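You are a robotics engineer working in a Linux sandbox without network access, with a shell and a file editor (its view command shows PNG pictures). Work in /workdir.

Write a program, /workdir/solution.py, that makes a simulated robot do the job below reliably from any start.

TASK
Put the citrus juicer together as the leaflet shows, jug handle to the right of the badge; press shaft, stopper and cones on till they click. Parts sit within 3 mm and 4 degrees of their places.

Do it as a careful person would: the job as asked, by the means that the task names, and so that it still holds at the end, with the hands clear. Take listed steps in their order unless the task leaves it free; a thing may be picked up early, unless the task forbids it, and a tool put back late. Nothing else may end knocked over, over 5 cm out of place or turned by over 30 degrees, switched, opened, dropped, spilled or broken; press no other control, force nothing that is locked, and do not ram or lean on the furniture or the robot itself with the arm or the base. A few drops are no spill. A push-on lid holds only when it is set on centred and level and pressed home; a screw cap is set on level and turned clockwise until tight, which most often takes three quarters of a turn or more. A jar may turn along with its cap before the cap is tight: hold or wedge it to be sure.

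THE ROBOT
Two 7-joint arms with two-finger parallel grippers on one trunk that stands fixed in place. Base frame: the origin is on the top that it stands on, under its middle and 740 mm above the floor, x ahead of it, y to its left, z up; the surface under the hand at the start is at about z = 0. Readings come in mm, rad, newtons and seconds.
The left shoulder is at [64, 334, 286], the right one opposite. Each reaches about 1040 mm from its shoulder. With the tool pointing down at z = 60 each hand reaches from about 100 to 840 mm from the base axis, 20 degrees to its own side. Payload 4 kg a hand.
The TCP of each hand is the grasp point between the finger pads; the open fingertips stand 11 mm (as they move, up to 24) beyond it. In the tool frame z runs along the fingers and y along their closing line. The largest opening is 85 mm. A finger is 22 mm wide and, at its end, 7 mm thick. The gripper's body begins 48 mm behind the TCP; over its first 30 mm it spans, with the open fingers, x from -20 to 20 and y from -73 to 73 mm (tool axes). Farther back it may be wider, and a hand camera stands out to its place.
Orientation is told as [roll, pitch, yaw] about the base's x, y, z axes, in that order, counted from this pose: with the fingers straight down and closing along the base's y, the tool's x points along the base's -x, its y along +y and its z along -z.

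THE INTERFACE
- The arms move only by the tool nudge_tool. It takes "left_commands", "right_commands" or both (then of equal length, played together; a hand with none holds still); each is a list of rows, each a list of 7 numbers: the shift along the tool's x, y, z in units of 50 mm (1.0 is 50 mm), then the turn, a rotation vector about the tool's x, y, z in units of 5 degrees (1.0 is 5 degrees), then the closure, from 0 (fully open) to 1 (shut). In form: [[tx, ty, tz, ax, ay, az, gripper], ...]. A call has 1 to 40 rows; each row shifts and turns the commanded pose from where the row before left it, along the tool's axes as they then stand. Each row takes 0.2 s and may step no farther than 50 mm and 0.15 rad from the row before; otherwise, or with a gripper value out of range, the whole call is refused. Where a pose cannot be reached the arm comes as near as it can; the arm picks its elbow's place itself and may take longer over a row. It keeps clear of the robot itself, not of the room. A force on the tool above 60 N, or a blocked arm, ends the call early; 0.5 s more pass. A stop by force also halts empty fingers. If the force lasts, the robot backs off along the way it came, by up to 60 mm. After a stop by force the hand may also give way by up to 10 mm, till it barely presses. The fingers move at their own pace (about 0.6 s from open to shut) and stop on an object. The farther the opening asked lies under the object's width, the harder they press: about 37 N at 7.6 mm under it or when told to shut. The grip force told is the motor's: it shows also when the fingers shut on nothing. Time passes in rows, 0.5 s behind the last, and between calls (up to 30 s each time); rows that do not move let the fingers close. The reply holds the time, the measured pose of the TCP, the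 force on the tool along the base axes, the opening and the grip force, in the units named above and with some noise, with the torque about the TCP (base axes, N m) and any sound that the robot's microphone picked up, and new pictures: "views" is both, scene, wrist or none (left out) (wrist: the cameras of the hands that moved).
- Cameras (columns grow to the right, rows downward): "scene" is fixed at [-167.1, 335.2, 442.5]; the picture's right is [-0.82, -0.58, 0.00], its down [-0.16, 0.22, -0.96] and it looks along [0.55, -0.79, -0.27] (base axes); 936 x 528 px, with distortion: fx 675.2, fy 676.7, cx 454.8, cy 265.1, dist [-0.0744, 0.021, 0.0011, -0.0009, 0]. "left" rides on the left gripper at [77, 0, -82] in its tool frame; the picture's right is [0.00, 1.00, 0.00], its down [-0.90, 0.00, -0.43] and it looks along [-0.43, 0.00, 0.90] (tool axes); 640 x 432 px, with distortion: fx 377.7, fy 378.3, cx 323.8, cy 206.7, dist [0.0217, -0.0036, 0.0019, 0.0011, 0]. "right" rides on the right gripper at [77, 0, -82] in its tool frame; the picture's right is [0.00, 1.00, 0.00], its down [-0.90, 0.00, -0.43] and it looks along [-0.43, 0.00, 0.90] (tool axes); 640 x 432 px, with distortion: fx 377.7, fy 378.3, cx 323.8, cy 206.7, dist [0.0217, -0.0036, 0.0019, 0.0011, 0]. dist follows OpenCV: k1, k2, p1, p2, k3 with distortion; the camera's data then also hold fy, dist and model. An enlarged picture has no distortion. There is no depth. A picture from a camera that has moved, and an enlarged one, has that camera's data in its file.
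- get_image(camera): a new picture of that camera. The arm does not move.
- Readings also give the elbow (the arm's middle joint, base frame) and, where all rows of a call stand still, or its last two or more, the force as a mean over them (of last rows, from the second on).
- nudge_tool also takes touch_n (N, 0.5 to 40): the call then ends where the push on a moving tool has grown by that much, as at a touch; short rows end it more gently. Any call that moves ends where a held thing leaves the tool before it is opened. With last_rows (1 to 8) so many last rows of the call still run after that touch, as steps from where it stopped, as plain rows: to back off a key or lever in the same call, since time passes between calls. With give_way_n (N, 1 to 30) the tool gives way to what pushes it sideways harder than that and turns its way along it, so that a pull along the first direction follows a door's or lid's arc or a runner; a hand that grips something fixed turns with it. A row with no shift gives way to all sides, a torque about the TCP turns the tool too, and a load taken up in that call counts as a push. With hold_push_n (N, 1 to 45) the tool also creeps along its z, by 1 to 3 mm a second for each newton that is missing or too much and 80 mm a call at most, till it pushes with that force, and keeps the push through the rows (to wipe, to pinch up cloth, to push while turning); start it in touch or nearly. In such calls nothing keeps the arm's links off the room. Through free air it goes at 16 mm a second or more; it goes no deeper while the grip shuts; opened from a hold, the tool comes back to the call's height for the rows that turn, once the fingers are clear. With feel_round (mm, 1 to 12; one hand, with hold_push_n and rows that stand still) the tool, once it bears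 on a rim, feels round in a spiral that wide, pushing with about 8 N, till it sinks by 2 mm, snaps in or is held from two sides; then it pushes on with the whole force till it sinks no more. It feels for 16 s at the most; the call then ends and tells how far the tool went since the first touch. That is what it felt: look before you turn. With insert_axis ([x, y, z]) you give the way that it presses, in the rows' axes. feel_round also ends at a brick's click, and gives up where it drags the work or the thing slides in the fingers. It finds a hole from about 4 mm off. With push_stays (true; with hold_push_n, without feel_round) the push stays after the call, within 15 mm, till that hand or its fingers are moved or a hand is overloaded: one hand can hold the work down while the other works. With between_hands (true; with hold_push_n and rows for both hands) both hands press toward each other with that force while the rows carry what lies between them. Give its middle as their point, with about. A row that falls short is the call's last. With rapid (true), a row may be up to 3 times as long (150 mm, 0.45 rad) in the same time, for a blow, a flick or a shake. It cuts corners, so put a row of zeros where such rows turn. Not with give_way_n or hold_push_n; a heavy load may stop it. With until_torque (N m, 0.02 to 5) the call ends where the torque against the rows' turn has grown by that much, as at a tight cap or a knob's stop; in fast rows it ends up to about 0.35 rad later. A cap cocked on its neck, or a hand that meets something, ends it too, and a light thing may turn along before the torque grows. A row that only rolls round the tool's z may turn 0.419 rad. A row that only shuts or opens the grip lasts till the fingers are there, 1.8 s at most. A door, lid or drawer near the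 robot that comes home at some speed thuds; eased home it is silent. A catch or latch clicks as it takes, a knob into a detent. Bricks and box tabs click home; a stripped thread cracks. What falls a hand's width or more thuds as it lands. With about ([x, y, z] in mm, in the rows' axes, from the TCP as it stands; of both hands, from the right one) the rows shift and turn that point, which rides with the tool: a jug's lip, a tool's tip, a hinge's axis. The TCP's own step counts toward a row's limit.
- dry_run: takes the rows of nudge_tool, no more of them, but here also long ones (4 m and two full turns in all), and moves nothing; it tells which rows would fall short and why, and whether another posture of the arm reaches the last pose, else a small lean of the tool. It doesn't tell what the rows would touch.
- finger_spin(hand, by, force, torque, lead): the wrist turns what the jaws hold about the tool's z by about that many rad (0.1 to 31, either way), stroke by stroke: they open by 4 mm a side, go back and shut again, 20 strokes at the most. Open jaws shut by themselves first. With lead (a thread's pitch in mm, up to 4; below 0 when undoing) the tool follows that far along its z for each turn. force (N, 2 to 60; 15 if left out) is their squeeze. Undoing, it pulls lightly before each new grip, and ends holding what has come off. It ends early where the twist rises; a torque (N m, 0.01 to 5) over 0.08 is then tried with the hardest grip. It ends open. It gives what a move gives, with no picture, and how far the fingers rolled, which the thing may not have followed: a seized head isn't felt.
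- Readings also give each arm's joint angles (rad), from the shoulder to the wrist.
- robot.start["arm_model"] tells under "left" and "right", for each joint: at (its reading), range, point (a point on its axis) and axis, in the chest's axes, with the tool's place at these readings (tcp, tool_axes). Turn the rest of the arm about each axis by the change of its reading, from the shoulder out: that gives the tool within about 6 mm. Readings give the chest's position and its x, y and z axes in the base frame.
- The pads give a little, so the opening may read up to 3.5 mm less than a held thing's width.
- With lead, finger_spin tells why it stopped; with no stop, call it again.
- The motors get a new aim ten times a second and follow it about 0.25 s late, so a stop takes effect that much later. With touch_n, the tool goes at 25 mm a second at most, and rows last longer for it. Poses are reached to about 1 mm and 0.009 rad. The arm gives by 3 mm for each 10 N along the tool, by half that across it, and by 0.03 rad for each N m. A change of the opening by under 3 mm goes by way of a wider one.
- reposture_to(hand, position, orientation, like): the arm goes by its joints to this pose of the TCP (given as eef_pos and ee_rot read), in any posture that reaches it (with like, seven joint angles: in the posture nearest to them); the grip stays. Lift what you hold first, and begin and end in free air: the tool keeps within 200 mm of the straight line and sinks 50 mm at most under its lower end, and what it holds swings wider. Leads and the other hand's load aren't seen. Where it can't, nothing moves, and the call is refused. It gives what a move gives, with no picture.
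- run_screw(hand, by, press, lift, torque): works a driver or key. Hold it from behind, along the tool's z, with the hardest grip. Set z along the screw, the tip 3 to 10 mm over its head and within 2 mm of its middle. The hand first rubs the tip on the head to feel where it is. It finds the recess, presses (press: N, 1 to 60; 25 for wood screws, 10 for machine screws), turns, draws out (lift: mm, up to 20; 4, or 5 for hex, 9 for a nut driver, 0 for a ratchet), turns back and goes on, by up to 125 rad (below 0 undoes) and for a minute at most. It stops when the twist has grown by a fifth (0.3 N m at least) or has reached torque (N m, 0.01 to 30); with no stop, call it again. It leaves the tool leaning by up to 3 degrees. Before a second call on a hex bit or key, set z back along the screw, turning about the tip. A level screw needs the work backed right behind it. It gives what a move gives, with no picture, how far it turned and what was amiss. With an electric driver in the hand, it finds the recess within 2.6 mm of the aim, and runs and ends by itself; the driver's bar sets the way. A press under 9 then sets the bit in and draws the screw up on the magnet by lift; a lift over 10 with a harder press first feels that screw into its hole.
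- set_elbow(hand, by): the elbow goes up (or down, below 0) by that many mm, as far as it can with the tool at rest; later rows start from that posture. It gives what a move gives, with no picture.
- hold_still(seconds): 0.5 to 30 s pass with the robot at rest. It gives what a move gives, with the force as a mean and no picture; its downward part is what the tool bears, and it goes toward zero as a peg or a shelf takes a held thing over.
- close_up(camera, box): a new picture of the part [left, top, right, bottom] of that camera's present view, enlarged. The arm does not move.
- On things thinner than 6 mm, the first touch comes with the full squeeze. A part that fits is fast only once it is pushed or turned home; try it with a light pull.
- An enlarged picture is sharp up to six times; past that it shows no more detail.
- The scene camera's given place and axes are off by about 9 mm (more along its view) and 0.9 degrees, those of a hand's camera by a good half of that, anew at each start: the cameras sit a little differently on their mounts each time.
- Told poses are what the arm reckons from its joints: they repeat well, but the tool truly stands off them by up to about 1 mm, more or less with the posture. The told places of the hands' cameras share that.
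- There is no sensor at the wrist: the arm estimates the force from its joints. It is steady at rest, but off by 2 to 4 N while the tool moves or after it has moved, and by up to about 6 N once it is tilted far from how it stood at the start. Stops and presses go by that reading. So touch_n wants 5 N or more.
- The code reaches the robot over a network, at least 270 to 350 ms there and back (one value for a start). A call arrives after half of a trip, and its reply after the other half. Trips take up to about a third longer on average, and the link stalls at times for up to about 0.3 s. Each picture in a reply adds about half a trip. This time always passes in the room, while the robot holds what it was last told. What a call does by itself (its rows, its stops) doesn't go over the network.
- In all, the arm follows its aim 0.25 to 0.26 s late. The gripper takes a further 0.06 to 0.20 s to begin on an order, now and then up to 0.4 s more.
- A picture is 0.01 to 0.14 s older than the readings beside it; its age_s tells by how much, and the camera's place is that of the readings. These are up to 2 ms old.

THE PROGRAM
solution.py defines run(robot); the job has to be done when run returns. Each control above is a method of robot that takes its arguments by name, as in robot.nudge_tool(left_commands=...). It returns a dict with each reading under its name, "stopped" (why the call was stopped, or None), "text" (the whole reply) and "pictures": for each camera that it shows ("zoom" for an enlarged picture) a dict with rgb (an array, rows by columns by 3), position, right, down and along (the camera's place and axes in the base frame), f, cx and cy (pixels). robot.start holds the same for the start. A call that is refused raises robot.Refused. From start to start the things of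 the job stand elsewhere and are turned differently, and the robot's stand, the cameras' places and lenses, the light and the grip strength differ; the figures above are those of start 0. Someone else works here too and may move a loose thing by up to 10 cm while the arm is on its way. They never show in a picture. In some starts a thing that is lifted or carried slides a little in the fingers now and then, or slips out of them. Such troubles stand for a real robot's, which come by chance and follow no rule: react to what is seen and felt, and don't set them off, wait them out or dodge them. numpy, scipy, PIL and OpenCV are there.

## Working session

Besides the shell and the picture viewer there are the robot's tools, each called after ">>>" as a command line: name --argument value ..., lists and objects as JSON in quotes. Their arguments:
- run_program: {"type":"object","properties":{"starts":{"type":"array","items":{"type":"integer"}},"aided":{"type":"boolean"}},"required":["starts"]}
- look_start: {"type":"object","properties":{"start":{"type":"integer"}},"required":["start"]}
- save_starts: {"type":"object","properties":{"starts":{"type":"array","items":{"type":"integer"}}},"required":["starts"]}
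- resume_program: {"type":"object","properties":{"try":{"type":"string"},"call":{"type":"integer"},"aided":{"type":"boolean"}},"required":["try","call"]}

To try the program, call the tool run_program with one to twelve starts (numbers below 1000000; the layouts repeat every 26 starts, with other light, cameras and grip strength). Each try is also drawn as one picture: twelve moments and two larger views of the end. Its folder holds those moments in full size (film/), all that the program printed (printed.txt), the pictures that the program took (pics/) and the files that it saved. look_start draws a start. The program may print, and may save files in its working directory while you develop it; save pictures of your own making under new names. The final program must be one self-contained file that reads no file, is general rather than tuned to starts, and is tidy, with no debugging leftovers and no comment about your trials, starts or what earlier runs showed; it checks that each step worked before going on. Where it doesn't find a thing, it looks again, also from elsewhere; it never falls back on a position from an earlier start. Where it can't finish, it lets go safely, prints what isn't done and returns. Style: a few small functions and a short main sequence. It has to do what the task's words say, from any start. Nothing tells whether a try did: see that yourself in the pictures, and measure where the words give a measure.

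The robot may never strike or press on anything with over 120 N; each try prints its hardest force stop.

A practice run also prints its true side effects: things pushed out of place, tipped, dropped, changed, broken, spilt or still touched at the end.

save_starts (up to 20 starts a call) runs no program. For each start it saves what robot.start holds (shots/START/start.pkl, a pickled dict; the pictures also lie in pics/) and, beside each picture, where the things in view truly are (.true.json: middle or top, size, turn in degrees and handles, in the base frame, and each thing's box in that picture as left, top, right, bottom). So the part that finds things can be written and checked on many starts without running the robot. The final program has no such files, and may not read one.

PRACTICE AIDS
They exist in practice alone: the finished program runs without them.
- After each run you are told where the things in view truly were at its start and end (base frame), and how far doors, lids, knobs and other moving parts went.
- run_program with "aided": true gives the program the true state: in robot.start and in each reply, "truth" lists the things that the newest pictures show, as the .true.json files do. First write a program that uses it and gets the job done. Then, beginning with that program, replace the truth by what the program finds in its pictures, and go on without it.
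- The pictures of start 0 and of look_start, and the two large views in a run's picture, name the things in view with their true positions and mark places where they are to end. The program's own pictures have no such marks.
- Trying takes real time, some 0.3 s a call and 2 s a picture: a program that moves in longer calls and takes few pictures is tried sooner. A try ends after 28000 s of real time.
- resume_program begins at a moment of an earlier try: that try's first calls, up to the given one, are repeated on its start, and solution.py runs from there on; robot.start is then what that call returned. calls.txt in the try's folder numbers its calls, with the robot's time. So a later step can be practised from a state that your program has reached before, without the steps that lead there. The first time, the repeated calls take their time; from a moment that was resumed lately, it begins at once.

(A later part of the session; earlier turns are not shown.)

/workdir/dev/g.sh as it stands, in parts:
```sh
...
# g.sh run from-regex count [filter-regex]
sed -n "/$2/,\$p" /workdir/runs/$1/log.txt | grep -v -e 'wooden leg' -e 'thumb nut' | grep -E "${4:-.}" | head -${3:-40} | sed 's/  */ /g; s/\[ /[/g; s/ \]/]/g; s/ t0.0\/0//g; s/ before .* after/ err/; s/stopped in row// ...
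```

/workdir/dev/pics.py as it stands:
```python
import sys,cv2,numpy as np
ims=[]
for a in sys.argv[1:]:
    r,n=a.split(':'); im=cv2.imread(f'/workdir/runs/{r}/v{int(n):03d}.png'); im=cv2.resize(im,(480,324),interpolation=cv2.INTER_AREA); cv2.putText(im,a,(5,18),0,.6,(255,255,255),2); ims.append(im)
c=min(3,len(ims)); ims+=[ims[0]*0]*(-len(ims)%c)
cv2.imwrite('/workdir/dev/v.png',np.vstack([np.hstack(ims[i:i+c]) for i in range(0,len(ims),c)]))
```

```bash
cd /workdir; python dev/pics.py 063_start95:140 063_start95:169 063_start95:178 063_start95:168; cat src/c_vision.py
```

```text
# ---------------------------------------------------------------- seeing

# Log ratios red/green and green/blue, less those of the table top.
TINTS = [("wood", 0, 0), ("grey", -0.16, -0.22), ("grey", -0.27, -0.45), ("blue", -0.47, -0.68),
         ("orange", 0.3, 0.12), ("orange", 0.42, 0.65), ("yellow", -0.02, 0.8), ("green", -0.55, 0.25),
         ("red", 0.5, -0.27)]
LEAFLET_SLOPE = 0.52
MOUNT = shift(77, 0, -82) @ turn(y=-25.49) @ turn(z=90)
IN_PLACE = np.zeros((1, 3))


def fingertips(opening):
    """How far the fingertips stand beyond the TCP."""
    return np.sqrt(57 ** 2 - (opening / 2 - 5.5) ** 2) - 32.8


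class View:
    """A picture of a hand camera, with the pose of the tool when it was taken."""

    def __init__(self, picture, arm):
        self.arm, self.tool, self.opening = arm, arm.pose.copy(), arm.opening
        axes = np.c_[picture["right"], picture["down"], picture["along"]]
        self.tool[:3, :3] = Rotation.from_matrix(axes).as_matrix() @ MOUNT[:3, :3].T
        self.focal = np.array([picture["f"], picture.get("fy", picture["f"])])
        self.centre = np.array([picture["cx"], picture["cy"]])
        rgb = np.ascontiguousarray(picture["rgb"])
        if "dist" in picture:
            matrix = np.vstack([np.c_[np.diag(self.focal), self.centre], [0, 0, 1]])
            rgb = cv2.undistort(rgb, matrix, np.array(picture["dist"], float))
        self.size = np.array(rgb.shape[1::-1])
        self.rgb = cv2.GaussianBlur(rgb.astype(np.float32), (0, 0), 0.9)

    @property
    def camera(self):
        return self.tool @ self.arm.mount

    @property
    def eye(self):
        return self.camera[:3, 3]

    def project(self, points):
        local = moved(inv(self.camera), points)
        return local[..., :2] / np.maximum(local[..., 2:], 1) * self.focal + self.centre

    def scale(self, point):
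        """Pixels to the mm."""
        return self.focal[0] / max(moved(inv(self.camera), point)[2], 50)

    def across(self, points, ways):
        """The pixels of edge points, and the edges' normals there."""
        pixels = self.project(points)
        return pixels, unit(self.project(points + 0.1 * ways) - pixels)[..., ::-1] * (1, -1)

    @staticmethod
    def read(image, pixels):
        flat = np.float32(pixels).reshape(-1, 2)
        block = np.resize(flat, (len(flat) // 1024 + 1, 1024, 2))
        values = cv2.remap(image, block, None, cv2.INTER_LINEAR).reshape(-1, *image.shape[2:])
        return values[:len(flat)].reshape(pixels.shape[:-1] + image.shape[2:])

    @cached_property
    def free(self):
        """1 where no finger is in the picture."""
        mask = np.pad(np.ones(self.size[::-1] - 8, np.float32), 4)
        inner, tip = self.opening / 2, fingertips(self.opening)
        for side, (x, y, front, back) in product((-1, 1), ((12, 9, 1.5, -42), (13, 14, -8, -50), (20, 45, -36, -70))):
            corners = grid((-x, x), (side * (inner - 1), side * (inner + y)), (tip + front, tip + back))
            cv2.fillConvexPoly(mask, cv2.convexHull(np.int32(self.project(moved(self.tool, corners)))), 0)
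        return mask

    @cached_property
    def masks(self):
        """For each colour, 1 where the picture shows it."""
        tint = -np.diff(np.log(self.rgb + 6), axis=2)
        wood = tint[(np.abs(tint - (0.21, 0.3)) < (0.11, 0.16)).all(2)]
        tint -= np.median(wood, 0) if len(wood) > 10000 else (0.21, 0.3)
        nearest = np.argmin([((tint - t[1:]) ** 2).sum(2) for t in TINTS], 0)
        names = np.array([t[0] for t in TINTS])
        return {name: (names == name)[nearest] * self.free for name in names} | {"mixed": (nearest > 0) * self.free}

    @cached_property
    def grain(self):
        """The direction of the edges, as a doubled angle whose length is 1 on a clear edge."""
        image = np.log(self.rgb + 15)
        x, y = (cv2.Sobel(image, -1, *d, scale=1 / 8) for d in ((1, 0), (0, 1)))
        tensor = np.dstack([(x * x - y * y).sum(2), (2 * x * y).sum(2), (x * x + y * y).sum(2)])
        tensor = cv2.GaussianBlur(tensor, (0, 0), self.focal[0] / 600)
        return tensor[..., :2] / (tensor[..., 2:] + 4e-4) * self.free[..., None]


def seen_edges(view, shape, pose, others=()):
    """The shape's edges that neither it nor one of the other (shape, pose) hides."""
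    points, ways = shape.edges(moved(inv(pose), view.eye))
    for other, place in others:
        seen = ~other.hides(moved(inv(place) @ pose, points), moved(inv(place), view.eye))
        points, ways = points[seen], ways[seen]
    return points, ways


def match_edges(view, shape, pose, reach, others=()):
    """Pairs model edge points with picture edges up to `reach` mm away; also gives the share that found one."""
    points, ways = seen_edges(view, shape, pose, others)
    pixels, normals = view.across(moved(pose, points), ways @ pose[:3, :3].T)
    before_fingers = (moved(inv(view.tool) @ pose, points) * (1, 0, -1) > (13, -1, -35)).all(1)
    inside = ((pixels > 6) & (pixels < view.size - 6)).all(1)
    keep = inside & (before_fingers | (view.read(view.free, pixels) > 0.9))
    points, pixels, normals = points[keep], pixels[keep], normals[keep]
    width = max(reach * view.scale(moved(pose, shape.middle)), 1.8)
    steps = np.linspace(-width, width, 41)
    line = pixels[:, None] + steps[:, None] * normals[:, None]
    ahead = normals[:, None, ::-1] * (1.5, -1.5)
    rise = norm(sum(view.read(view.rgb, line + k * ahead + normals[:, None])
                    - view.read(view.rgb, line + k * ahead - normals[:, None]) for k in (-1, 0, 1)), axis=2) / 3
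    peaks = (rise[:, 1:-1] >= rise[:, :-2]) & (rise[:, 1:-1] >= rise[:, 2:]) & (rise[:, 1:-1] > 3)
    best = (peaks * rise[:, 1:-1] * np.exp(-(steps[1:-1] / width) ** 2)).argmax(1) + 1
    found = peaks.any(1)
    return points[found], (pixels + steps[best, None] * normals)[found], normals[found], found.sum() / max(len(found), 25)


def misfit(view, pose, points, pixels, normals):
    return ((view.project(moved(pose, points)) - pixels) * normals).sum(1)


def fit(view, shape, pose, frame, spread, others=()):
    """Draws the shape onto the picture's edges; it may shift and turn in `frame` by about `spread`.
    Gives its pose, and how well the picture agrees, up to 1."""
    def placed(x):
        return frame @ nudged(x * spread) @ inv(frame) @ pose

    x, spread, support = np.zeros(6), np.array(spread, float), 0
    for reach in (2, 1.3, 0.9, 0.6, 0.6):
        *pairs, support = match_edges(view, shape, placed(x), reach, others)
        scale = max(0.4 * reach * view.scale(pose[:3, 3]), 0.6)
        x = least_squares(lambda x: np.r_[softened(misfit(view, placed(x), *pairs) / scale), 2 * x], x, max_nfev=8).x
    return placed(x), support * edge_match(view, shape, placed(x), IN_PLACE, others, due=0.2)[0]


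def softened(errors):
    return np.sign(errors) * np.sqrt(np.log1p(errors ** 2))


def colour_match(view, colours, pose, shifts):
    """For each shift of the pose: the share of the right colour, and the share that is in view."""
    right, seen = [], []
    for colour, points in colours:
        pixels = view.project(moved(pose, points) + shifts[:, None])
        seen.append(view.read(view.free, pixels).mean(1))
        right.append(view.read(view.masks[colour], pixels).mean(1))
    return np.sum(right, 0) / (np.sum(seen, 0) + 1e-6), np.mean(seen, 0)


def edge_match(view, shape, pose, shifts, others=(), due=0.7):
    """For each shift of the pose: how well the picture's edges run along the shape's, up to 1 if the due share is in view."""
    (points, ways), scores = seen_edges(view, shape, pose, others), []
    for batch in np.array_split(shifts, len(shifts) // 1000 + 1):
        pixels, normals = view.across(moved(pose, points[::2]) + batch[:, None], ways[::2] @ pose[:3, :3].T)
        x, y = np.moveaxis(normals, -1, 0)
        agree = (view.read(view.grain, pixels) * np.stack([x * x - y * y, 2 * x * y], -1)).sum((1, 2))
        scores.append(agree / np.maximum(view.read(view.free, pixels).sum(1), due * len(points) / 2 + 1))
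    return np.concatenate(scores)


def track(view, shape, pose, shifts, spread, others=(), turns=(0,)):
    """Fits the shape, beginning with the shift and the turn about the vertical that suit the picture best."""
    middle = shift(*moved(pose, shape.middle))
    poses = [middle @ turn(z=angle) @ inv(middle) @ pose for angle in turns]
    scores = np.array([edge_match(view, shape, pose, shifts, others) for pose in poses])
    pose = shift(*shifts[scores.max(0).argmax()]) @ poses[scores.max(1).argmax()]
    return fit(view, shape, pose, shift(*moved(pose, shape.middle)) @ turn(z=yaw_of(pose)), spread, others)


def swivel(view, shape, pose):
    return track(view, shape, pose, IN_PLACE, (1, 1, 0, 0, 0, 2), turns=span(21, 0.75))[0]


def trust(view, points):
    """Near views from straight above count the most."""
    rays = view.eye - points
    return unit(rays)[..., 2] ** 4 * (500 / norm(rays, axis=-1)) ** 2


def table_around(view, shape, pose, shifts):
    """For each shift of the pose: the share of bare table just outside the shape's outline."""
    angles, hull = np.arange(14) * np.pi / 7, moved(pose, shape.hull)
    rays = (hull.mean(0) + shifts - view.eye)[:, None]
    ways = unit(np.cross(rays, np.c_[np.cos(angles), np.sin(angles)] @ view.camera[:3, :2].T))
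    outermost = (ways @ unit(hull + shifts[:, None] - view.eye).swapaxes(1, 2)).argmax(2)
    pixels = view.project(hull[outermost] + 7 * ways + shifts[:, None])
    return view.read(view.masks["wood"], pixels).sum(1) / np.maximum(view.read(view.free, pixels).sum(1), 9)


def blob_match(view, shape, pose, shifts):
    """For each shift of the pose: how well colours and outline agree, up to 1, and the view's weight."""
    right, seen = colour_match(view, shape.colours, pose, shifts)
    likely = (right > 0.5) & (seen > 0.6)
    right[likely] *= 0.1 + 0.9 * table_around(view, shape, pose, shifts[likely])
    return right * likely, trust(view, pose[:3, 3] + shifts) * (seen > 0.6) * seen ** 4


def search(views, shape, pose, shifts):
    """Where, among the shifts of the pose, the views show the shape on the table: poses, with scores up to 1."""
    blobs, weights = np.swapaxes([blob_match(view, shape, pose, shifts) for view in views], 0, 1)
    promise = (blobs * np.sqrt(weights / (weights.max(0) + 1e-3))).max(0)
    finds = []
    while len(finds) < 6 and promise.max(initial=0) > 0.2:
        i = promise.argmax()
        promise[norm(shifts - shifts[i], axis=1) < max(shape.radius, 25)] = 0
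        near, chosen = shifts[i] + grid(span(15, 1.5), span(15, 1.5)), np.argsort(-weights[:, i])[:4]
        chosen, there = chosen[weights[chosen, i] > 0], shift(*shifts[i]) @ pose
        scores = np.array([blob_match(views[k], shape, pose, near)[0]
                           * edge_match(views[k], shape, there, near - shifts[i]) for k in chosen])
        votes = weights[chosen, i] * scores.max(1).clip(1e-3)
        finds.append((shift(*near[scores[votes.argmax()].argmax()]) @ pose, votes.sum() / weights[chosen, i].sum()))
    return finds


def facing(views, part, pose):
    """The pose, turned about its axis to where the views show the badge, the handle or a blade; and its share in view."""
    colour, points = part.shape.colours[-1]
    angles = np.arange(0, 360, 3)
    ring = np.array([moved(turn(z=angle), points[::2]) for angle in angles])
    right = seen = 0
    for view in views:
        shown = ~part.shape.core.hides(ring.reshape(-1, 3), moved(inv(pose), view.eye)).reshape(ring.shape[:2])
        pixels = view.project(moved(pose, ring))
        right += (view.read(view.masks[colour], pixels) * shown).mean(1)
        seen += (view.read(view.free, pixels) * shown).mean(1)
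    score = right - 0.2 * seen
    offsets = wrapped(angles - angles[score.argmax()])
    weights = np.maximum(score - 0.8 * score.max(), 0) * (np.abs(offsets) < 30) + 1e-9
    angle = angles[score.argmax()] + np.average(offsets, weights=weights)
    return pose @ turn(z=wrapped(angle, part.period)), right[score.argmax()]


def share_of(views, colour, points):
    """How many of the views that see each point show the colour there, and how many see it."""
    pixels = [view.project(points) for view in views]
    return (sum(view.read(view.masks[colour], p) for view, p in zip(views, pixels)),
            sum(view.read(view.free, p) for view, p in zip(views, pixels)))


def leaflet_match(views, candidates):
    """For each (x, y, heading) of the middle of a leaflet's lower edge: how well the views agree, up to 1."""
    sheet = grid([0], span(200, 25), (10, 35, 110))
    beside = np.r_[grid([0], (-245, -220, 220, 245), (10, 25, 40, 55)), grid((-10, -30), span(200, 25))]
    turns, scores = Rotation.from_euler("z", candidates[:, 2:], degrees=True).as_matrix().swapaxes(1, 2), []
    for colour, points in (("grey", sheet), ("wood", beside)):
        points[:, 0] += LEAFLET_SLOPE * points[:, 2]
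        right, seen = share_of(views, colour, points @ turns + (candidates * (1, 1, 0))[:, None])
        scores.append((right + 0.15) / (seen + 0.2))
    return np.hstack(scores).mean(1)


def find_leaflet(views, base):
    """The pose of the leaflet that stands behind the juicer's base, and its score up to 1."""
    x, y, angle = grid(np.arange(100, 500, 20), span(260, 20), span(70, 7)).T
    spots = (x + 1j * y) * np.exp(1j * np.radians(angle)) + complex(*base[:2, 3])
    candidates = np.c_[spots.real, spots.imag, angle]
    for step in (16, 8, 4, 2):
        leaders = candidates[np.argsort(leaflet_match(views, candidates))[-12:]]
        candidates = np.vstack(leaders[:, None] + step * grid(span(2, 1), span(2, 1), span(0.3, 0.15)))
    scores = leaflet_match(views, candidates)
    x, y, angle = candidates[scores > scores.max() - 0.005].mean(0)
    return shift(x, y) @ turn(z=angle), scores.max()


def fit_mount(arm, shape, sightings):
    """Corrects the camera's place on the hand so that all (view, pose) show the shape at one spot, and gives that."""
    pairs = [match_edges(view, shape, pose, 0.8)[:3] for view, pose in sightings]
    first = shift(*sightings[0][1][:2, 3])

    def misfits(x):
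        arm.mount = MOUNT @ nudged(x[:6])
        pose = shift(x[6], x[7]) @ first @ np.diag([1 + x[8] / 100] * 2 + [1, 1])
        return np.concatenate([misfit(view, pose, *pair) / view.scale(pose[:3, 3]) for (view, _), pair in zip(sightings, pairs)])

    x, spread = np.zeros(9), np.array([4, 4, 4, 0.5, 0.5, 0.5, 30, 30, 0.5])
    for scale in (5, 0.2):
        x = least_squares(lambda x: np.r_[softened(misfits(x) / scale), x / spread], x).x
    arm.mount = MOUNT @ nudged(x[:6])
    return shift(x[6], x[7]) @ first
```

View /workdir/dev/v.png

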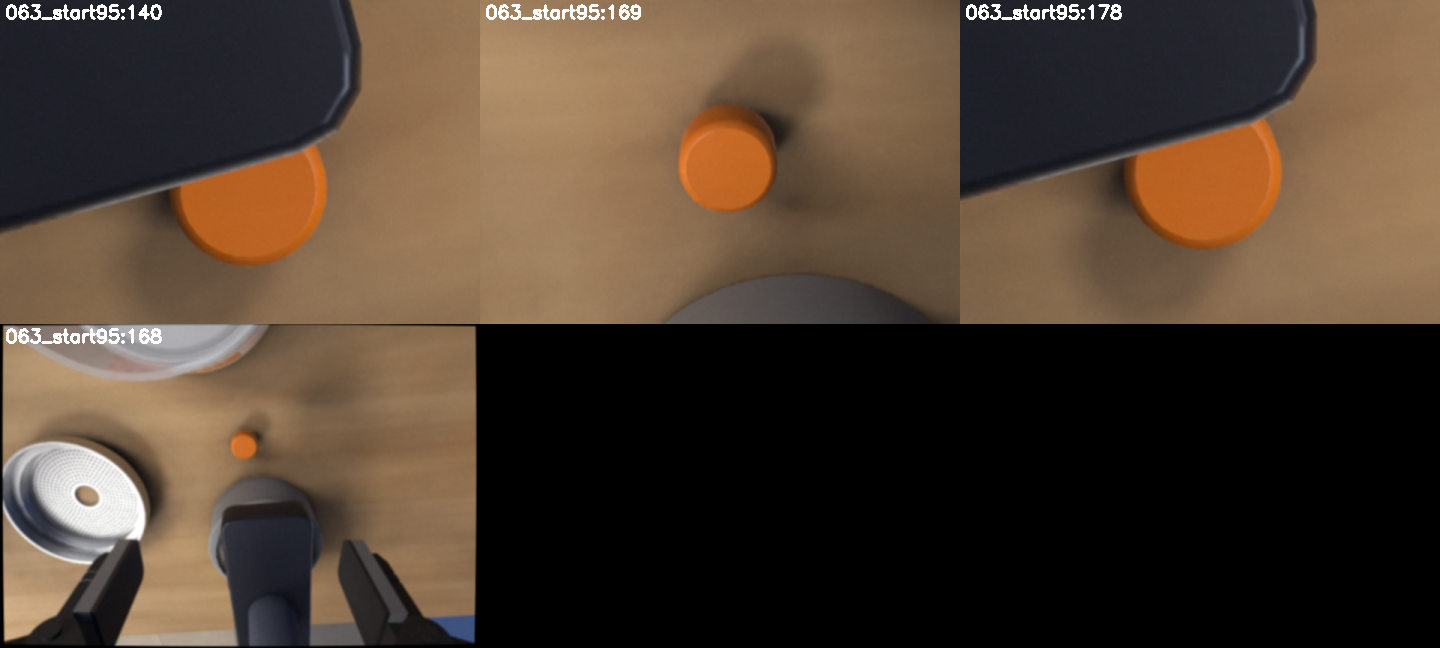

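```bash
cd /workdir; cat runs/063_start94/printed.txt | cut -c1-200; grep -n -E "add_part|PRINT|heard|SLIDE|TRUTH|plan |exceed|force on" runs/063_start94/log.txt | grep -v -e 'wooden leg' -e 'thumb nut' | sed 's/  */ /g' | cut -c1-200 | head -120
```

```text
#67 Setback: the hand has met something or lost its load
#177 Setback: the hand has met something or lost its load
#216 Setback: the hand has met something or lost its load
#321 Setback: the spout stopper is nowhere to be seen
#389 Setback: the spout stopper is nowhere to be seen
#460 Setback: the fine juice sieve is not where it was
#493 Setback: the hand has met something or lost its load
#532 Setback: the fine juice sieve does not go home
#687 ['heard: snap, pop'] small reamer cone
#718 Setback: the small reamer cone is nowhere to be seen
#774 Setback: the badge is nowhere to be seen
#827 Setback: the badge is nowhere to be seen
#878 Setback: the badge is nowhere to be seen
#934 Setback: the badge is nowhere to be seen
#990 Setback: the badge is nowhere to be seen
#990 Giving up: too many setbacks. Not done: small reamer cone, large reamer cone, dust cover
#994 BAD ['shaft 146.6 0 0', 'jug 147.0 1 0']
79: > add_part drive shaft
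80: plan left tilt 0 r 472 stopover None (0.9s)
100: PRINT Setback: the hand has met something or lost its load
120: > add_part drive shaft
143: plan left tilt 0 r 451 stopover None (0.9s)
196: #129 t267 nud l [173.6, -12.5, 194.5] [ -0.3 0. -24.4] F [0.1, 0.7, -0.9] w 0.0 27.8 ['heard: snap']
199: > add_part juice jug
200: plan left tilt 0 r 661 stopover None (0.4s)
251: > add_part spout stopper
252: plan left tilt 0 r 526 stopover None (0.6s)
274: PRINT Setback: the hand has met something or lost its load
301: > add_part spout stopper
335: plan left tilt 72 r 538 stopover [ 244. -175.1] (0.4s)
350: PRINT Setback: the hand has met something or lost its load
377: > add_part spout stopper
411: plan left tilt 0 r 536 stopover None (0.7s)
511: PRINT Setback: the spout stopper is nowhere to be seen
535: > add_part spout stopper
597: PRINT Setback: the spout stopper is nowhere to be seen
613: > add_part spout stopper
633: #418 t899 nud l [207.7, 56.1, 167.2] [-0.1 0. -9.6] F [-1.7, -0.1, -1.7] w 0.0 26.5 ['heard: snap']
659: > add_part fine juice sieve
660: plan right tilt 0 r 560 stopover None (0.4s)
694: TRUTH moved fine juice sieve [181.0, 210.0, 14.0] 17.0 -> [202.0, 263.0, 14.0] 11.0 0
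697: PRINT Setback: the fine juice sieve is not where it was
719: > add_part fine juice sieve
723: plan right tilt 0 r 610 stopover None (0.2s)
743: PRINT Setback: the hand has met something or lost its load
764: > add_part fine juice sieve
770: plan right tilt 0 r 670 stopover None (0.2s)
791: SLIDE fine juice sieve [0.4 1.1 9.3] 4 0
801: PRINT Setback: the fine juice sieve does not go home
809: SLIDE fine juice sieve [0.6 2.2 5.1] 9 0
828: > add_part fine juice sieve
832: plan right tilt 0 r 561 stopover None (0.3s)
871: > add_part pulp strainer
872: plan right tilt 0 r 610 stopover None (0.4s)
911: > add_part pulp wiper
912: plan right tilt 0 r 513 stopover None (0.3s)
961: > add_part small reamer cone
962: plan left tilt 0 r 256 stopover None (0.4s)
1018: PRINT ['heard: snap, pop'] small reamer cone
1019: #687 t1535 nud l [175.1, -14.8, 174.0] [ 0. 0.3 158.4] F [-1.4, -0.2, -0.4] w 41.2 26.8 ['heard: snap, pop']
1022: TRUTH moved juice jug [172.0, -20.0, 97.0] -115.0 -> [172.0, -21.0, 132.0] -115.0 0
1023: TRUTH moved fine juice sieve [175.0, -15.0, 133.0] 88.0 -> [175.0, -16.0, 168.0] 88.0 0
1024: TRUTH moved pulp strainer [175.0, -15.0, 144.0] -36.0 -> [175.0, -16.0, 179.0] -36.0 0
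1025: TRUTH moved pulp wiper [174.0, -14.0, 138.0] -115.0 -> [174.0, -15.0, 173.0] -115.0 0
1026: TRUTH moved drive shaft [174.0, -14.0, 115.0] -155.0 -> [174.0, -15.0, 151.0] -155.0 0
1027: TRUTH moved spout stopper [206.0, 56.0, 127.0] -60.0 -> [206.0, 55.0, 163.0] -60.0 0
1030: TRUTH moved juice jug [172.0, -21.0, 132.0] -115.0 -> [291.0, 31.0, 133.0] -114.0 0
1031: TRUTH moved fine juice sieve [175.0, -16.0, 168.0] 88.0 -> [294.0, 36.0, 168.0] 88.0 0
1032: TRUTH moved pulp strainer [175.0, -16.0, 179.0] -36.0 -> [295.0, 36.0, 180.0] -35.0 0
1033: TRUTH moved pulp wiper [174.0, -15.0, 173.0] -115.0 -> [294.0, 36.0, 174.0] -115.0 0
1034: TRUTH moved drive shaft [174.0, -15.0, 151.0] -155.0 -> [294.0, 37.0, 152.0] -155.0 0
1035: TRUTH moved spout stopper [206.0, 55.0, 163.0] -60.0 -> [326.0, 106.0, 163.0] -60.0 0
1037: TRUTH moved juice jug [291.0, 31.0, 133.0] -114.0 -> [299.0, 24.0, 35.0] -114.0 0
1038: TRUTH moved fine juice sieve [294.0, 36.0, 168.0] 88.0 -> [301.0, 29.0, 71.0] 88.0 0
1039: TRUTH moved pulp strainer [295.0, 36.0, 180.0] -35.0 -> [301.0, 30.0, 82.0] -36.0 0
1040: TRUTH moved pulp wiper [294.0, 36.0, 174.0] -115.0 -> [301.0, 29.0, 76.0] -116.0 0
1041: TRUTH moved drive shaft [294.0, 37.0, 152.0] -155.0 -> [301.0, 29.0, 53.0] -155.0 0
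1042: TRUTH moved spout stopper [326.0, 106.0, 163.0] -60.0 -> [333.0, 99.0, 65.0] -60.0 0
1043: #691 t1545 rep l [302.3, 28.6, 111.4] [ 0. 0.3 158.8] F [-0.1, -1.0, -1.1] w 41.2 33.5 ['stops so far: 1, the hardest at 75 N', 'stopped (left hand): the force on the tool passed its limit at 75
1066: PRINT Setback: the small reamer cone is nowhere to be seen
1126: PRINT Setback: the badge is nowhere to be seen
1183: PRINT Setback: the badge is nowhere to be seen
1238: PRINT Setback: the badge is nowhere to be seen
1298: PRINT Setback: the badge is nowhere to be seen
1358: PRINT Setback: the badge is nowhere to be seen
1359: PRINT Giving up: too many setbacks. Not done: small reamer cone, large reamer cone, dust cover
1375: PRINT BAD ['shaft 146.6 0 0', 'jug 147.0 1 0']
```

```bash
cd /workdir; sed -n 95,160p src/b_shapes.py
```

```text
    seat: tuple = (0, 0, 0)     # where its foot belongs, in the frame of the juicer's base
    onto: "Part" = None         # the part that it has to be lined up with
    entry: float = 0            # how far above its seat it is free of the juicer
    short: float = 2.5          # how far above its seat it is guided well enough to be let go
    width: float = 0            # between the fingers
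    tips: float = 0             # height of the fingertips over its foot
    rim: float = 0              # radius of the wall by which a wide part is held
    lean: float = 48            # how far the hand may lean to take it
    clicks: bool = False
    period: float = 0           # turn after which it looks the same; 0 for a round part
    falls: tuple = ()           # the tilts at which it may lie when it has tipped over, the usual one first


def badge():
    angle, z = np.meshgrid(np.radians(span(30, 3)), np.linspace(20.3, 48.7, 15))
    r = 69.9 - 0.115 * z
    return np.dstack([r * np.sin(angle), -r * np.cos(angle), z])


def blade(side):
    return grid(side * np.linspace(14, 45, 16), span(1.9, 1.9), [9]).reshape(16, 3, 3)


SPOUT = -77
BASE = Part("juicer base", Shape(
    Turned("grey", [(0, 0), (67, 0), (69, 4), (62, 64), (61.9, 70), (57.8, 70), (56.6, 68), (56.6, 62), (19, 62),
                    (19, 70), (15.6, 70), (14.7, 68.5), (14.7, 62), (0, 62)], blunt=(0, 64, 68, 68.5, 62)),
    patches=[("orange", badge())]), period=360)
SHAFT = Part("drive shaft", Shape(
    Turned("grey", [(0, 0), (12.5, 0), (14, 1.5), (14, 11.4), (6, 12), (6, 101.8), (4.1, 104), (0, 104)],
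           blunt=(0, 12))),
    (0, 0, 62), BASE, entry=8, width=12, tips=74, clicks=True, falls=(95, 80, 66, 110))
JUG = Part("juice jug", Shape(
    Turned("grey", [(6.8, 12), (50.5, 12), (50.5, 0), (55.5, 0), (55.5, 11), (60, 11.5), (60, 70), (57, 70),
                    (57, 15), (10.6, 15), (10.6, 60), (6.8, 60)], blunt=(11,)),
    Turned("grey", [(0, 36), (11, 36), (11, 61), (7.8, 61), (7, 43), (0, 43)], shift(SPOUT), blunt=(43,)),
    Turned("orange", [(0, 66), (6, 66), (6, 86), (0, 86)], shift(z=59) @ turn(y=90), blunt=(66, 86))),
    (0, 0, 62), SHAFT, entry=104, width=21, tips=40, lean=24, period=360)
STOPPER = Part("spout stopper", Shape(
    Turned("orange", [(0, 0), (5, 0), (6.3, 1.5), (6.3, 7), (11, 7.5), (11, 20.3), (9.6, 22), (0, 22)], blunt=(0, 7))),
    (SPOUT, 0, 116), JUG, entry=7, width=22, tips=9.5, clicks=True, falls=(90, 180, 56, 64))
SIEVE = Part("fine juice sieve", Shape(
    Turned("grey", [(11.6, 0), (55.5, 0), (55.5, 12.9), (62.8, 13), (62.8, 26.7), (60, 27), (60, 15.4), (53, 15.5),
                    (53, 2.4), (11.6, 2.5)], blunt=(12.9, 15.4, 2.4))),
    (0, 0, 119), SHAFT, entry=47, width=3, tips=17, rim=61.4, lean=24)
STRAINER = Part("pulp strainer", Shape(
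    Turned("orange", [(7.6, 0), (51.5, 0), (51.5, 6.9), (58.8, 7), (58.8, 33.8), (55.8, 33.8), (55.8, 9.9),
                      (48.8, 10), (48.8, 2.4), (7.6, 2.5)], blunt=(6.9, 9.9, 2.4))),
    (0, 0, 127), SIEVE, entry=39, width=3, tips=21.5, rim=57.3, lean=24)
WIPER = Part("pulp wiper", Shape(
    Turned("green", [(6.6, 0), (13, 0), (13, 16), (6.6, 16)]), patches=[("green", blade(-1)), ("green", blade(1))]),
    (0, 0, 130), SHAFT, entry=36, width=26, tips=3, period=180)
SMALL_CONE = Part("small reamer cone", Shape(
    Turned("yellow", [(0, 0), (26, 0), (26, 2.6), (21, 3), (21, 13), (17, 24), (10.5, 34), (3.5, 39.5), (0, 40)],
           blunt=(3, 24, 34, 39.5))),
    (0, 0, 147), SHAFT, entry=19, width=42, tips=4.5, clicks=True, falls=(115,))
LARGE_CONE = Part("large reamer cone", Shape(
    Turned("grey", [(0, 0), (29, 0), (29, 13), (26.5, 26), (20, 39), (6, 52), (0, 53)], blunt=(26, 39, 52))),
    (0, 0, 150), SMALL_CONE, entry=37, short=12, width=58, tips=2, clicks=True, falls=(119, 134, 101))
COVER = Part("dust cover", Shape(
    Turned("grey", [(0, 0), (62.8, 0), (62.8, 8), (59.5, 9), (55, 35), (49, 44), (36, 55), (0, 55)], blunt=(9, 35, 44)),
    Turned("orange", [(0, 55), (11.7, 55), (11.7, 71.5), (10.4, 73), (0, 73)])),
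    (0, 0, 155), STRAINER, entry=48, width=23, tips=57.5)
STEPS = [SHAFT, JUG, STOPPER, SIEVE, STRAINER, WIPER, SMALL_CONE, LARGE_CONE, COVER]
```

```bash
cd /workdir; sed -n 961,1021p runs/063_start94/log.txt | grep -v -e 'wooden leg' -e 'thumb nut' | sed 's/  */ /g; s/ before .* after/ err/' | cut -c1-210; echo ......; sed -n 411,452p runs/063_start94/log.txt | grep -v -e 'wooden leg' -e 'thumb nut' | sed 's/  */ /g; s/ before .* after/ err/' | cut -c1-200 | tail -14; grep -n 'inspect' runs/063_start94/log.txt
```

```text
 > add_part small reamer cone
 plan left tilt 0 r 256 stopover None (0.4s)
 > sight_seat small reamer cone left
 #635 t1402 rep r [365.9, -422.9, 429.8] [ -0.1 0.1 163.5] F [0.8, -0.4, 0.2] w 85.2 0.1 ['POSTURE [-0.29, 0.02, -0.0, 1.45, -0.0, 1.68, -0.0] [0.117, 0.005, 0.422, 1.463, -0.003, 1.674, 0.017]']
 #636 t1409 rep l [175.0, -15.7, 210.7] [-0.1 0. 77.7] F [-1.2, -0.6, -0.8] w 85.2 0.0 
 fit v637 juicer base [174.8 -15. 0. ] d [0.3 0.4 0. ] [ 0. 0. -0.] agr 0.62 err [-0.2 -2. 0. ] y0.4 t0.0/0 (0.6s)
 fit v638 drive shaft [174.4 -13.2 62. ] d [-1.5 -1.1 0. ] [ 0. 0. -0.] agr 0.68 err [-0.6 -0.2 0. ] t0.0/0 (0.1s)
 > pick small reamer cone left
 #639 t1415 rep l [313.3, 362.1, 191.4] [ 0.1 0.2 147. ] F [0.1, -1.3, -2.0] w 85.2 0.2 
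 fit v640 small reamer cone [313.8 362. 0. ] d [0.3 0. 0. ] [0. 0. 0.] agr 0.77 err [-0.2 0. -0.2] t0.0/0 (0.1s)
 #641 t1418 nud l [313.5, 361.9, 191.4] [ 0.1 0.2 147. ] F [0.1, -1.0, -1.9] w 54.5 0.1 
 #642 t1424 nud l [313.3, 361.9, 76.4] [ 0.1 0.1 147. ] F [-2.3, -0.4, -1.4] w 54.5 0.0 {'touch_n': 10} 
 fit v643 small reamer cone [314. 362. 0.] d [ 0.2 -0. 0. ] [0. 0. 0.] agr 0.80 err [-0. 0. -0.2] t0.0/0 (0.0s)
 #644 t1428 nud l [313.2, 361.8, 26.5] [ 0.1 0.2 147. ] F [-0.5, -0.8, -0.6] w 54.5 0.1 {'touch_n': 8} 
 #645 t1430 nud l [313.4, 361.8, 26.7] [ 0.1 0.2 147. ] F [-0.7, -0.8, -0.5] w 41.2 34.0 
 fit v646 small reamer cone [313.4 361.7 0. ] d [-0.2 0.3 0. ] [0. 0. 0.] agr 0.75 err [-0.6 0.7 -0.2] t0.0/0 (0.0s)
 fit v646 small reamer cone [313.1 361.9 -0.8] d [-0.3 0.1 -0.8] [ 0.1 -0.2 0. ] agr 0.73 err [-1. 0.8 -1. ] t0.2/0 (0.0s)
 sight_load v646 true slide [ 0.9 0.3 -0.2] tilt 0 yaw 0.0 (0.1s)
 #647 t1433 nud l [313.5, 361.9, 66.5] [ 0.1 0.2 147. ] F [-1.9, -0.5, -3.0] w 41.2 33.5 
 > insert left
 #648 t1436 rep l [314.7, 362.4, 179.8] [ 0.1 0.2 147. ] F [-1.5, 0.1, -2.0] w 41.2 34.0 
 #649 t1440 rep l [174.3, -13.4, 210.6] [ 0.4 0.2 77.4] F [-0.7, 0.1, -1.8] w 41.2 33.4 
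 > check_hold left
 fit v650 small reamer cone [174.4 -12.9 182.8] d [-0.4 0.4 -0.6] [ 0.6 0. -0. ] agr 0.75 err [ 0.3 0. -1.5] t0.4/0 (0.0s)
 sight_load v650 true slide [-0.4 0.3 -0.3] tilt 0 yaw 0.0 (0.1s)
 fit v651 juicer base [175. -15.4 0. ] d [0.2 0.3 0. ] [ 0. 0. -0.] agr 0.69 err [-0. -2.4 0. ] y0.4 t0.0/0 (0.6s)
 #652 t1446 nud l [174.7, -13.1, 197.9] [ 0.4 0.3 77.5] F [-1.6, -1.3, -1.2] w 41.2 34.1 {'touch_n': 7} 
 #653 t1447 nud l [174.7, -13.1, 197.9] [ 0.4 0.3 77.5] F [-1.8, -1.1, -1.5] w 41.2 34.1 
 #654 t1452 nud l [174.4, -13.1, 176.2] [ 0.4 0.3 77.5] F [-2.5, 0.1, -0.8] w 41.2 33.8 {'touch_n': 7} 
 > check_hold left
 fit v655 small reamer cone [174.4 -12.9 148.9] d [-0.1 0.3 -0.6] [0.7 0. 0. ] agr 0.73 err [ 0.3 0. -0.4] t0.5/0 (0.0s)
 sight_load v655 true slide [-0.1 0.3 0.3] tilt 0 yaw 0.0 (0.1s)
 > release left
 #656 t1455 nud l [174.3, -13.3, 176.4] [-0.1 0.1 77.5] F [-2.3, 0.4, -1.3] w 54.5 0.1 
 #657 t1457 nud l [174.2, -13.2, 226.2] [-0.2 0.2 77.5] F [-1.8, -0.4, -2.9] w 54.5 0.0 
 #658 t1459 nud l [174.2, -13.1, 225.7] [-0.1 0.1 77.5] F [-1.7, -0.3, -2.6] w 85.2 0.1 
 #659 t1461 rep l [175.2, -0.2, 294.7] [-0.2 -0.1 88.4] F [-1.6, -0.3, -3.1] w 85.2 0.0 
 fit v661 small reamer cone [174.8 -14.7 146.9] d [-0.5 -0.4 -0.1] [ 0.1 0.2 -0. ] agr 0.40 err [ 0.7 -1.8 -1.3] t0.2/0 (0.1s)
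 inspect small reamer cone None (0.5s)
 > hunt small reamer cone
 #662 t1464 rep l [149.9, -74.8, 354.6] [ 0.1 0.2 68.4] F [-1.8, -0.5, -1.9] w 85.2 0.1 
 #664 t1467 rep l [138.0, -82.2, 354.5] [ 0.1 0.2 66.6] F [-0.6, -0.6, -1.1] w 85.2 0.0 
 > examine small reamer cone
 #666 t1472 rep l [228.0, 57.5, 179.6] [-0.1 -0.1 61.2] F [-1.8, -0.2, -0.9] w 85.2 0.1 
 #667 t1473 rep l [228.4, 56.7, 163.4] [-0.1 -0.1 61.2] F [-0.3, 0.3, -1.0] w 85.2 0.1 
 #670 t1477 rep l [185.3, 195.0, 355.4] [ -0.2 0. 105.9] F [-1.0, 0.1, -3.0] w 85.2 0.0 
 #672 t1488 rep l [195.8, -246.0, 355.1] [ -0.2 0. -121. ] F [-0.9, 0.7, -0.7] w 85.2 0.0 
 #674 t1492 rep l [369.3, 24.1, 355.1] [ 0. -0.3 -133.2] F [-1.8, -1.4, -0.6] w 85.2 0.2 
 #676 t1496 rep l [289.9, 310.4, 355.0] [ 0.2 0.1 -55.2] F [-0.5, -1.0, -0.8] w 85.2 0.1 
 #678 t1500 rep l [313.6, -120.9, 310.6] [ 0.2 -20. -87.5] F [-1.4, 0.6, -2.6] w 85.2 0.0 
 #680 t1506 rep l [184.3, 426.2, 355.0] [0. 0.1 9.5] F [-0.2, -0.5, -2.1] w 85.2 0.1 
 > seize small reamer cone
 #682 t1514 rep l [174.9, -15.1, 242.6] [ 0.1 0.2 158.3] F [-0.6, 0.3, -0.9] w 85.2 0.1 
 #683 t1515 nud l [175.2, -15.0, 242.6] [ 0.1 0.2 158.4] F [-1.0, 0.1, -0.8] w 56.4 0.1 
 #684 t1517 nud l [175.3, -15.4, 237.1] [ 0.1 0.2 158.4] F [-1.1, -0.4, 0.1] w 56.4 0.0 {'touch_n': 7} 
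 #685 t1526 nud l [175.4, -15.6, 205.5] [ 0.1 0.2 158.4] F [-1.4, 0.3, -0.3] w 56.0 0.1 {'touch_n': 7} 
 #686 t1534 nud l [174.9, -15.2, 173.6] [ 0.1 0.2 158.4] F [-1.8, -0.3, -1.2] w 56.0 0.0 {'touch_n': 7} 
 PRINT ['heard: snap, pop'] small reamer cone
 #687 t1535 nud l [175.1, -14.8, 174.0] [ 0. 0.3 158.4] F [-1.4, -0.2, -0.4] w 41.2 26.8 ['heard: snap, pop']
 #688 t1537 nud l [175.2, -14.7, 174.1] [ -0.1 0.3 158.4] F [-1.7, -0.5, -1.5] w 41.2 33.4 
 > free_hand
......
 sight_load v265 true slide [ 0.7 0. -0.5] tilt 1 yaw 0.0 (0.1s)
 fit v266 juicer base [174.9 -13.6 0. ] d [0.2 0.1 0. ] [0. 0. 0.] agr 0.50 err [-0.1 -0.6 -0. ] y24.3 t0.0/0 (0.2s)
 #267 t578 nud l [204.7, 57.4, 161.5] [ 0. 0.1 54.2] F [-0.6, 1.8, 0.6] w 22.0 33.8 {'touch_n': 7} 
 #268 t579 nud l [204.8, 57.2, 161.8] [ 0. 0.1 54.2] F [-0.6, 1.6, 0.5] w 22.0 33.6 
 #269 t582 nud l [204.8, 56.8, 151.9] [ 0. 0.1 54.2] F [-1.2, 1.2, -0.4] w 22.0 33.8 {'touch_n': 7} 
 > check_hold left
 fit v270 spout stopper [205.3 57.6 118.3] d [-0.5 0.1 -0.4] [-0.1 0.8 0. ] agr 0.81 err [ 0.3 0.5 -0.8] t0.7/1 (0.0s)
 sight_load v270 true slide [ 0.2 0. -0.3] tilt 1 yaw 0.0 (0.1s)
 > release left
 #271 t585 nud l [204.8, 56.8, 152.0] [ 0. 0.1 54.2] F [-1.0, 1.3, -0.3] w 34.4 0.1 
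 #272 t586 nud l [205.6, 57.8, 179.7] [-0.1 0.1 54.3] F [-0.8, 0.3, -0.9] w 34.4 0.1 
 #273 t588 nud l [204.7, 57.7, 179.2] [ 0. 0.1 54.2] F [-0.6, 0.2, -0.2] w 85.2 0.1 
 #274 t590 rep l [188.0, 71.4, 274.0] [ 0.1 -0.1 33.5] F [-1.5, 1.6, -0.9] w 85.2 0.1 
 fit v276 spout stopper [175.7 63.6 116.2] d [-0.3 -0.1 0.2] [ 0.1 -0.1 0. ] agr 0.01 err [-29.3 6.7 -0.8] t0.1/0 (0.1s)
123:  inspect drive shaft None (0.3s)
179:  inspect drive shaft -0.0015236076849873825 (0.3s)
244:  inspect juice jug 1.2010274678668225 (1.1s)
249:   inspect juice jug 1.1858940732695373 (1.1s)
304:  inspect spout stopper None (0.3s)
380:  inspect spout stopper None (0.3s)
453:  inspect spout stopper None (0.3s)
538:  inspect spout stopper None (0.3s)
616:  inspect spout stopper -0.0003739120218710923 (0.3s)
640:   inspect juice jug 1.5416488071944343 (1.1s)
657:   inspect juice jug 0.018496370921582184 (0.8s)
766:  inspect fine juice sieve None (0.4s)
869:  inspect fine juice sieve 0.0003129173354352588 (0.4s)
909:  inspect pulp strainer 0.0006266911675538722 (0.4s)
954:  inspect pulp wiper -0.13711558001222102 (0.6s)
959:   inspect pulp wiper -0.13373251251587703 (0.5s)
999:  inspect small reamer cone None (0.5s)
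1052:  inspect small reamer cone None (0.5s)
```

```bash
cd /workdir; grep -n -E "facing|fit v[0-9]+ juicer base|find_badge" runs/063_start94/log.txt | sed 's/  */ /g; s/ before .* after/ err/; s/ d \[.*\] agr/ agr/; s/ t0.0\/0//' | cut -c1-140 | head -90
```

```text
11: facing -109.5 0.06 T ([175.0, -13.0, 35.0], -115.0, 0, [0.0, 70.0]) (1.0s)
15: facing -87.7 2.58 T ([208.0, -310.0, 35.0], -88.0, 0, [0.0, 70.0]) (0.1s)
16: facing -82.2 3.29 T ([365.0, 80.0, 8.0], -93.0, 0, [0.0, 16.0]) (0.1s)
29: fit v23 juicer base [173.5 -13.9 -6.2] agr 0.74 err [-1.2 -0.9 -6.2] y115.0 t0.4/0 (0.1s)
30: fit v25 juicer base [174.1 -14. -6.1] agr 0.78 err [-0.9 -0.8 -6.1] y115.0 t0.3/0 (0.1s)
31: fit v27 juicer base [175.3 -14.3 -5.8] agr 0.83 err [ 0.4 -0.9 -5.8] y115.0 t0.7/0 (0.1s)
32: fit v29 juicer base [175.9 -14. -5.2] agr 0.82 err [ 0.8 -0.9 -5.2] y115.0 t0.3/0 (0.1s)
33: fit v31 juicer base [175.4 -13.3 -5.8] agr 0.77 err [ 0.1 0.1 -5.8] y115.0 t0.7/0 (0.1s)
34: fit v33 juicer base [175.7 -12.7 -5.8] agr 0.77 err [ 0.3 0.5 -5.8] y115.0 t0.7/0 (0.1s)
35: fit v35 juicer base [174.2 -13.1 -5.9] agr 0.75 err [-1.1 -0.1 -5.9] y115.0 t0.4/0 (0.1s)
37: fit v23 juicer base [173.9 -13.3 0.3] agr 0.74 err [-1. -0.1 0.3] y115.0 t0.3/0 (0.1s)
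38: fit v25 juicer base [174.4 -13.4 0.7] agr 0.78 err [-0.6 -0.2 0.7] y115.0 t0.3/0 (0.1s)
39: fit v27 juicer base [174.6 -14. 0.6] agr 0.83 err [-0.4 -0.8 0.6] y115.0 t0.3/0 (0.1s)
40: fit v29 juicer base [175. -13.2 0.7] agr 0.83 err [-0.1 -0.3 0.7] y115.0 t0.2/0 (0.1s)
41: fit v31 juicer base [175.1 -13.9 0.7] agr 0.77 err [-0. -0.7 0.7] y115.0 t0.3/0 (0.1s)
42: fit v33 juicer base [174.8 -13.6 0.6] agr 0.77 err [-0.3 -0.3 0.6] y115.0 t0.5/0 (0.1s)
43: fit v35 juicer base [174.8 -13.4 0.7] agr 0.75 err [-0.3 -0.2 0.7] y115.0 t0.3/0 (0.1s)
45: facing -108.0 0.11 T ([175.0, -13.0, 35.0], -115.0, 0, [0.0, 70.0]) (0.9s)
54: facing -87.4 2.61 T ([208.0, -310.0, 35.0], -88.0, 0, [0.0, 70.0]) (0.1s)
56: facing -83.3 3.85 T ([365.0, 80.0, 8.0], -93.0, 0, [0.0, 16.0]) (0.1s)
60: facing -1.5 0.00 T ([175.0, -13.0, 35.0], -115.0, 0, [0.0, 70.0]) (0.2s)
62: > find_badge
64: facing 130.5 0.00 T ([175.0, -13.0, 35.0], -115.0, 0, [0.0, 70.0]) (0.2s)
65: facing 130.5 0.00 T ([175.0, -13.0, 35.0], -115.0, 0, [0.0, 70.0]) (0.3s)
66: facing 130.5 0.00 T ([175.0, -13.0, 35.0], -115.0, 0, [0.0, 70.0]) (0.3s)
68: facing -178.5 0.00 T ([175.0, -13.0, 35.0], -115.0, 0, [0.0, 70.0]) (0.2s)
70: facing 130.5 0.00 T ([175.0, -13.0, 35.0], -115.0, 0, [0.0, 70.0]) (0.3s)
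74: facing -107.5 0.43 T ([175.0, -13.0, 35.0], -115.0, 0, [0.0, 70.0]) (0.2s)
75: fit v50 juicer base [174.2 -13.4 0. ] agr 0.69 err [-0.8 -0.4 0. ] y7.5 (0.1s)
76: fit v50 juicer base [174.2 -13.4 0. ] agr 0.76 err [-0.8 -0.4 0. ] y0.1 (0.1s)
78: fit v53 juicer base [174.2 -13.3 0. ] agr 0.82 err [-0.8 -0.3 -0. ] y0.1 (0.1s)
83: fit v55 juicer base [174.7 -13.5 0. ] agr 0.81 err [-0.3 -0.5 -0. ] y0.1 (0.1s)
84: fit v56 juicer base [174.8 -13.4 0. ] agr 0.82 err [-0.2 -0.4 -0. ] y0.1 (0.1s)
109: facing -102.2 0.21 T ([175.0, -13.0, 35.0], -115.0, 0, [0.0, 70.0]) (0.2s)
111: > find_badge
115: facing -117.5 0.67 T ([175.0, -13.0, 35.0], -115.0, 0, [0.0, 70.0]) (0.3s)
116: fit v77 juicer base [173.8 -12.8 0. ] agr 0.65 err [-1.2 0.2 -0. ] y-2.5 (0.1s)
117: fit v77 juicer base [173.8 -12.8 0. ] agr 0.70 err [-1.2 0.2 -0. ] y0.4 (0.1s)
119: fit v80 juicer base [174.7 -13.6 0. ] agr 0.78 err [-0.3 -0.6 0. ] y0.4 (0.1s)
146: fit v90 juicer base [174.5 -13.1 0. ] agr 0.77 err [-0.5 -0.1 0. ] y0.4 (0.1s)
147: fit v91 juicer base [174.7 -13.1 0. ] agr 0.77 err [-0.3 -0.1 0. ] y0.4 (0.1s)
166: fit v104 juicer base [174. -13.3 0. ] agr 0.77 err [-1. -0.3 0. ] y0.4 (0.1s)
184: fit v117 juicer base [174.7 -13.4 0. ] agr 0.76 err [-0.3 -0.4 0. ] y0.4 (0.1s)
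203: fit v133 juicer base [174.7 -13.3 0. ] agr 0.81 err [-0.3 -0.3 0. ] y0.4 (0.1s)
241: facing -111.7 1.00 T ([172.0, -19.0, 97.0], -113.0, 0, [62.0, 132.0]) (0.1s)
255: fit v164 juicer base [174.6 -13.8 0. ] agr 0.56 err [-0.4 -0.8 0. ] y0.4 (0.2s)
282: facing -23.2 0.29 T ([175.0, -13.0, 35.0], -115.0, 0, [0.0, 70.0]) (0.3s)
284: > find_badge
286: facing -69.2 0.60 T ([175.0, -13.0, 35.0], -115.0, 0, [0.0, 70.0]) (0.4s)
290: facing 22.0 0.53 T ([175.0, -13.0, 35.0], -115.0, 0, [0.0, 70.0]) (0.3s)
294: facing -78.5 0.23 T ([175.0, -13.0, 35.0], -115.0, 0, [0.0, 70.0]) (0.4s)
296: facing -71.4 0.50 T ([175.0, -13.0, 35.0], -115.0, 0, [0.0, 70.0]) (0.4s)
297: fit v195 juicer base [174.3 -13.8 0. ] agr 0.48 err [-0.7 -0.8 -0. ] y43.6 (0.2s)
298: fit v195 juicer base [174.5 -13.6 0. ] agr 0.33 err [-0.5 -0.6 -0. ] y23.3 (0.1s)
300: fit v198 juicer base [174.7 -13.5 0. ] agr 0.49 err [-0.3 -0.5 0. ] y23.3 (0.2s)
358: facing -22.2 0.29 T ([175.0, -13.0, 35.0], -115.0, 0, [0.0, 70.0]) (0.2s)
360: > find_badge
362: facing -68.6 0.58 T ([175.0, -13.0, 35.0], -115.0, 0, [0.0, 70.0]) (0.3s)
366: facing 23.2 0.52 T ([175.0, -13.0, 35.0], -115.0, 0, [0.0, 70.0]) (0.4s)
370: facing -76.5 0.25 T ([175.0, -13.0, 35.0], -115.0, 0, [0.0, 70.0]) (0.3s)
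372: facing -70.3 0.52 T ([175.0, -13.0, 35.0], -115.0, 0, [0.0, 70.0]) (0.3s)
373: fit v234 juicer base [174.6 -13.5 0. ] agr 0.48 err [-0.4 -0.5 0. ] y44.7 (0.2s)
374: fit v234 juicer base [174.9 -13.4 0. ] agr 0.34 err [-0.1 -0.4 0. ] y24.3 (0.1s)
376: fit v237 juicer base [174.8 -13. 0. ] agr 0.49 err [-0.2 -0. -0. ] y24.3 (0.2s)
416: fit v249 juicer base [174.8 -13.4 0. ] agr 0.51 err [-0.2 -0.4 -0. ] y24.3 (0.2s)
440: fit v266 juicer base [174.9 -13.6 0. ] agr 0.50 err [-0.1 -0.6 -0. ] y24.3 (0.2s)
518: facing -92.2 0.00 T ([175.0, -13.0, 35.0], -115.0, 0, [0.0, 70.0]) (0.2s)
520: > find_badge
522: facing 15.5 0.34 T ([175.0, -13.0, 35.0], -115.0, 0, [0.0, 70.0]) (0.4s)
524: facing -75.9 0.26 T ([175.0, -13.0, 35.0], -115.0, 0, [0.0, 70.0]) (0.3s)
526: facing 14.4 0.42 T ([175.0, -13.0, 35.0], -115.0, 0, [0.0, 70.0]) (0.3s)
528: facing -155.1 0.00 T ([175.0, -13.0, 35.0], -115.0, 0, [0.0, 70.0]) (0.4s)
530: facing -75.7 0.25 T ([175.0, -13.0, 35.0], -115.0, 0, [0.0, 70.0]) (0.4s)
531: fit v337 juicer base [174.3 -14.3 0. ] agr 0.53 err [-0.7 -1.3 -0. ] y39.3 (0.2s)
532: fit v337 juicer base [174.5 -14.2 0. ] agr 0.35 err [-0.5 -1.2 -0. ] y19.1 (0.1s)
534: fit v340 juicer base [174.5 -13.7 -0. ] agr 0.50 err [-0.5 -0.7 -0. ] y19.1 (0.2s)
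604: facing -97.4 0.00 T ([175.0, -13.0, 35.0], -115.0, 0, [0.0, 70.0]) (0.3s)
606: > find_badge
608: facing -114.9 0.62 T ([175.0, -13.0, 35.0], -115.0, 0, [0.0, 70.0]) (0.4s)
609: fit v397 juicer base [174.3 -13.6 0. ] agr 0.62 err [-0.7 -0.6 -0. ] y0.1 (0.2s)
610: fit v397 juicer base [174.3 -13.3 0. ] agr 0.49 err [-0.7 -0.3 -0. ] y0.2 (0.1s)
612: fit v400 juicer base [175.1 -13.7 0. ] agr 0.56 err [ 0.1 -0.7 -0. ] y0.2 (0.2s)
621: fit v406 juicer base [175. -14.1 0. ] agr 0.59 err [-0. -1.1 -0. ] y0.2 (0.3s)
670: fit v440 juicer base [174.8 -19.7 11.4] agr 0.75 err [-0.2 -6.5 11.4] y115.0 t0.4/0 (0.1s)
671: fit v442 juicer base [178.9 -18.8 10.6] agr 0.75 err [ 3.8 -5.7 10.6] y115.0 t0.2/0 (0.1s)
672: fit v444 juicer base [179.9 -13.2 11.4] agr 0.71 err [ 4.6 -0.1 11.4] y115.0 t0.5/0 (0.1s)
673: fit v446 juicer base [178.8 -11.2 11.6] agr 0.69 err [ 3.6 1.9 11.6] y115.0 t0.4/0 (0.1s)
674: fit v448 juicer base [174.4 -8.7 11. ] agr 0.68 err [-0.7 4.1 11. ] y115.0 t0.4/0 (0.1s)
675: fit v450 juicer base [170.9 -11.7 11.5] agr 0.72 err [-4.1 1.2 11.5] y115.0 t0.2/0 (0.1s)
676: fit v452 juicer base [169.9 -15.6 10.9] agr 0.69 err [-5. -2.6 10.9] y115.0 t0.2/0 (0.1s)
```

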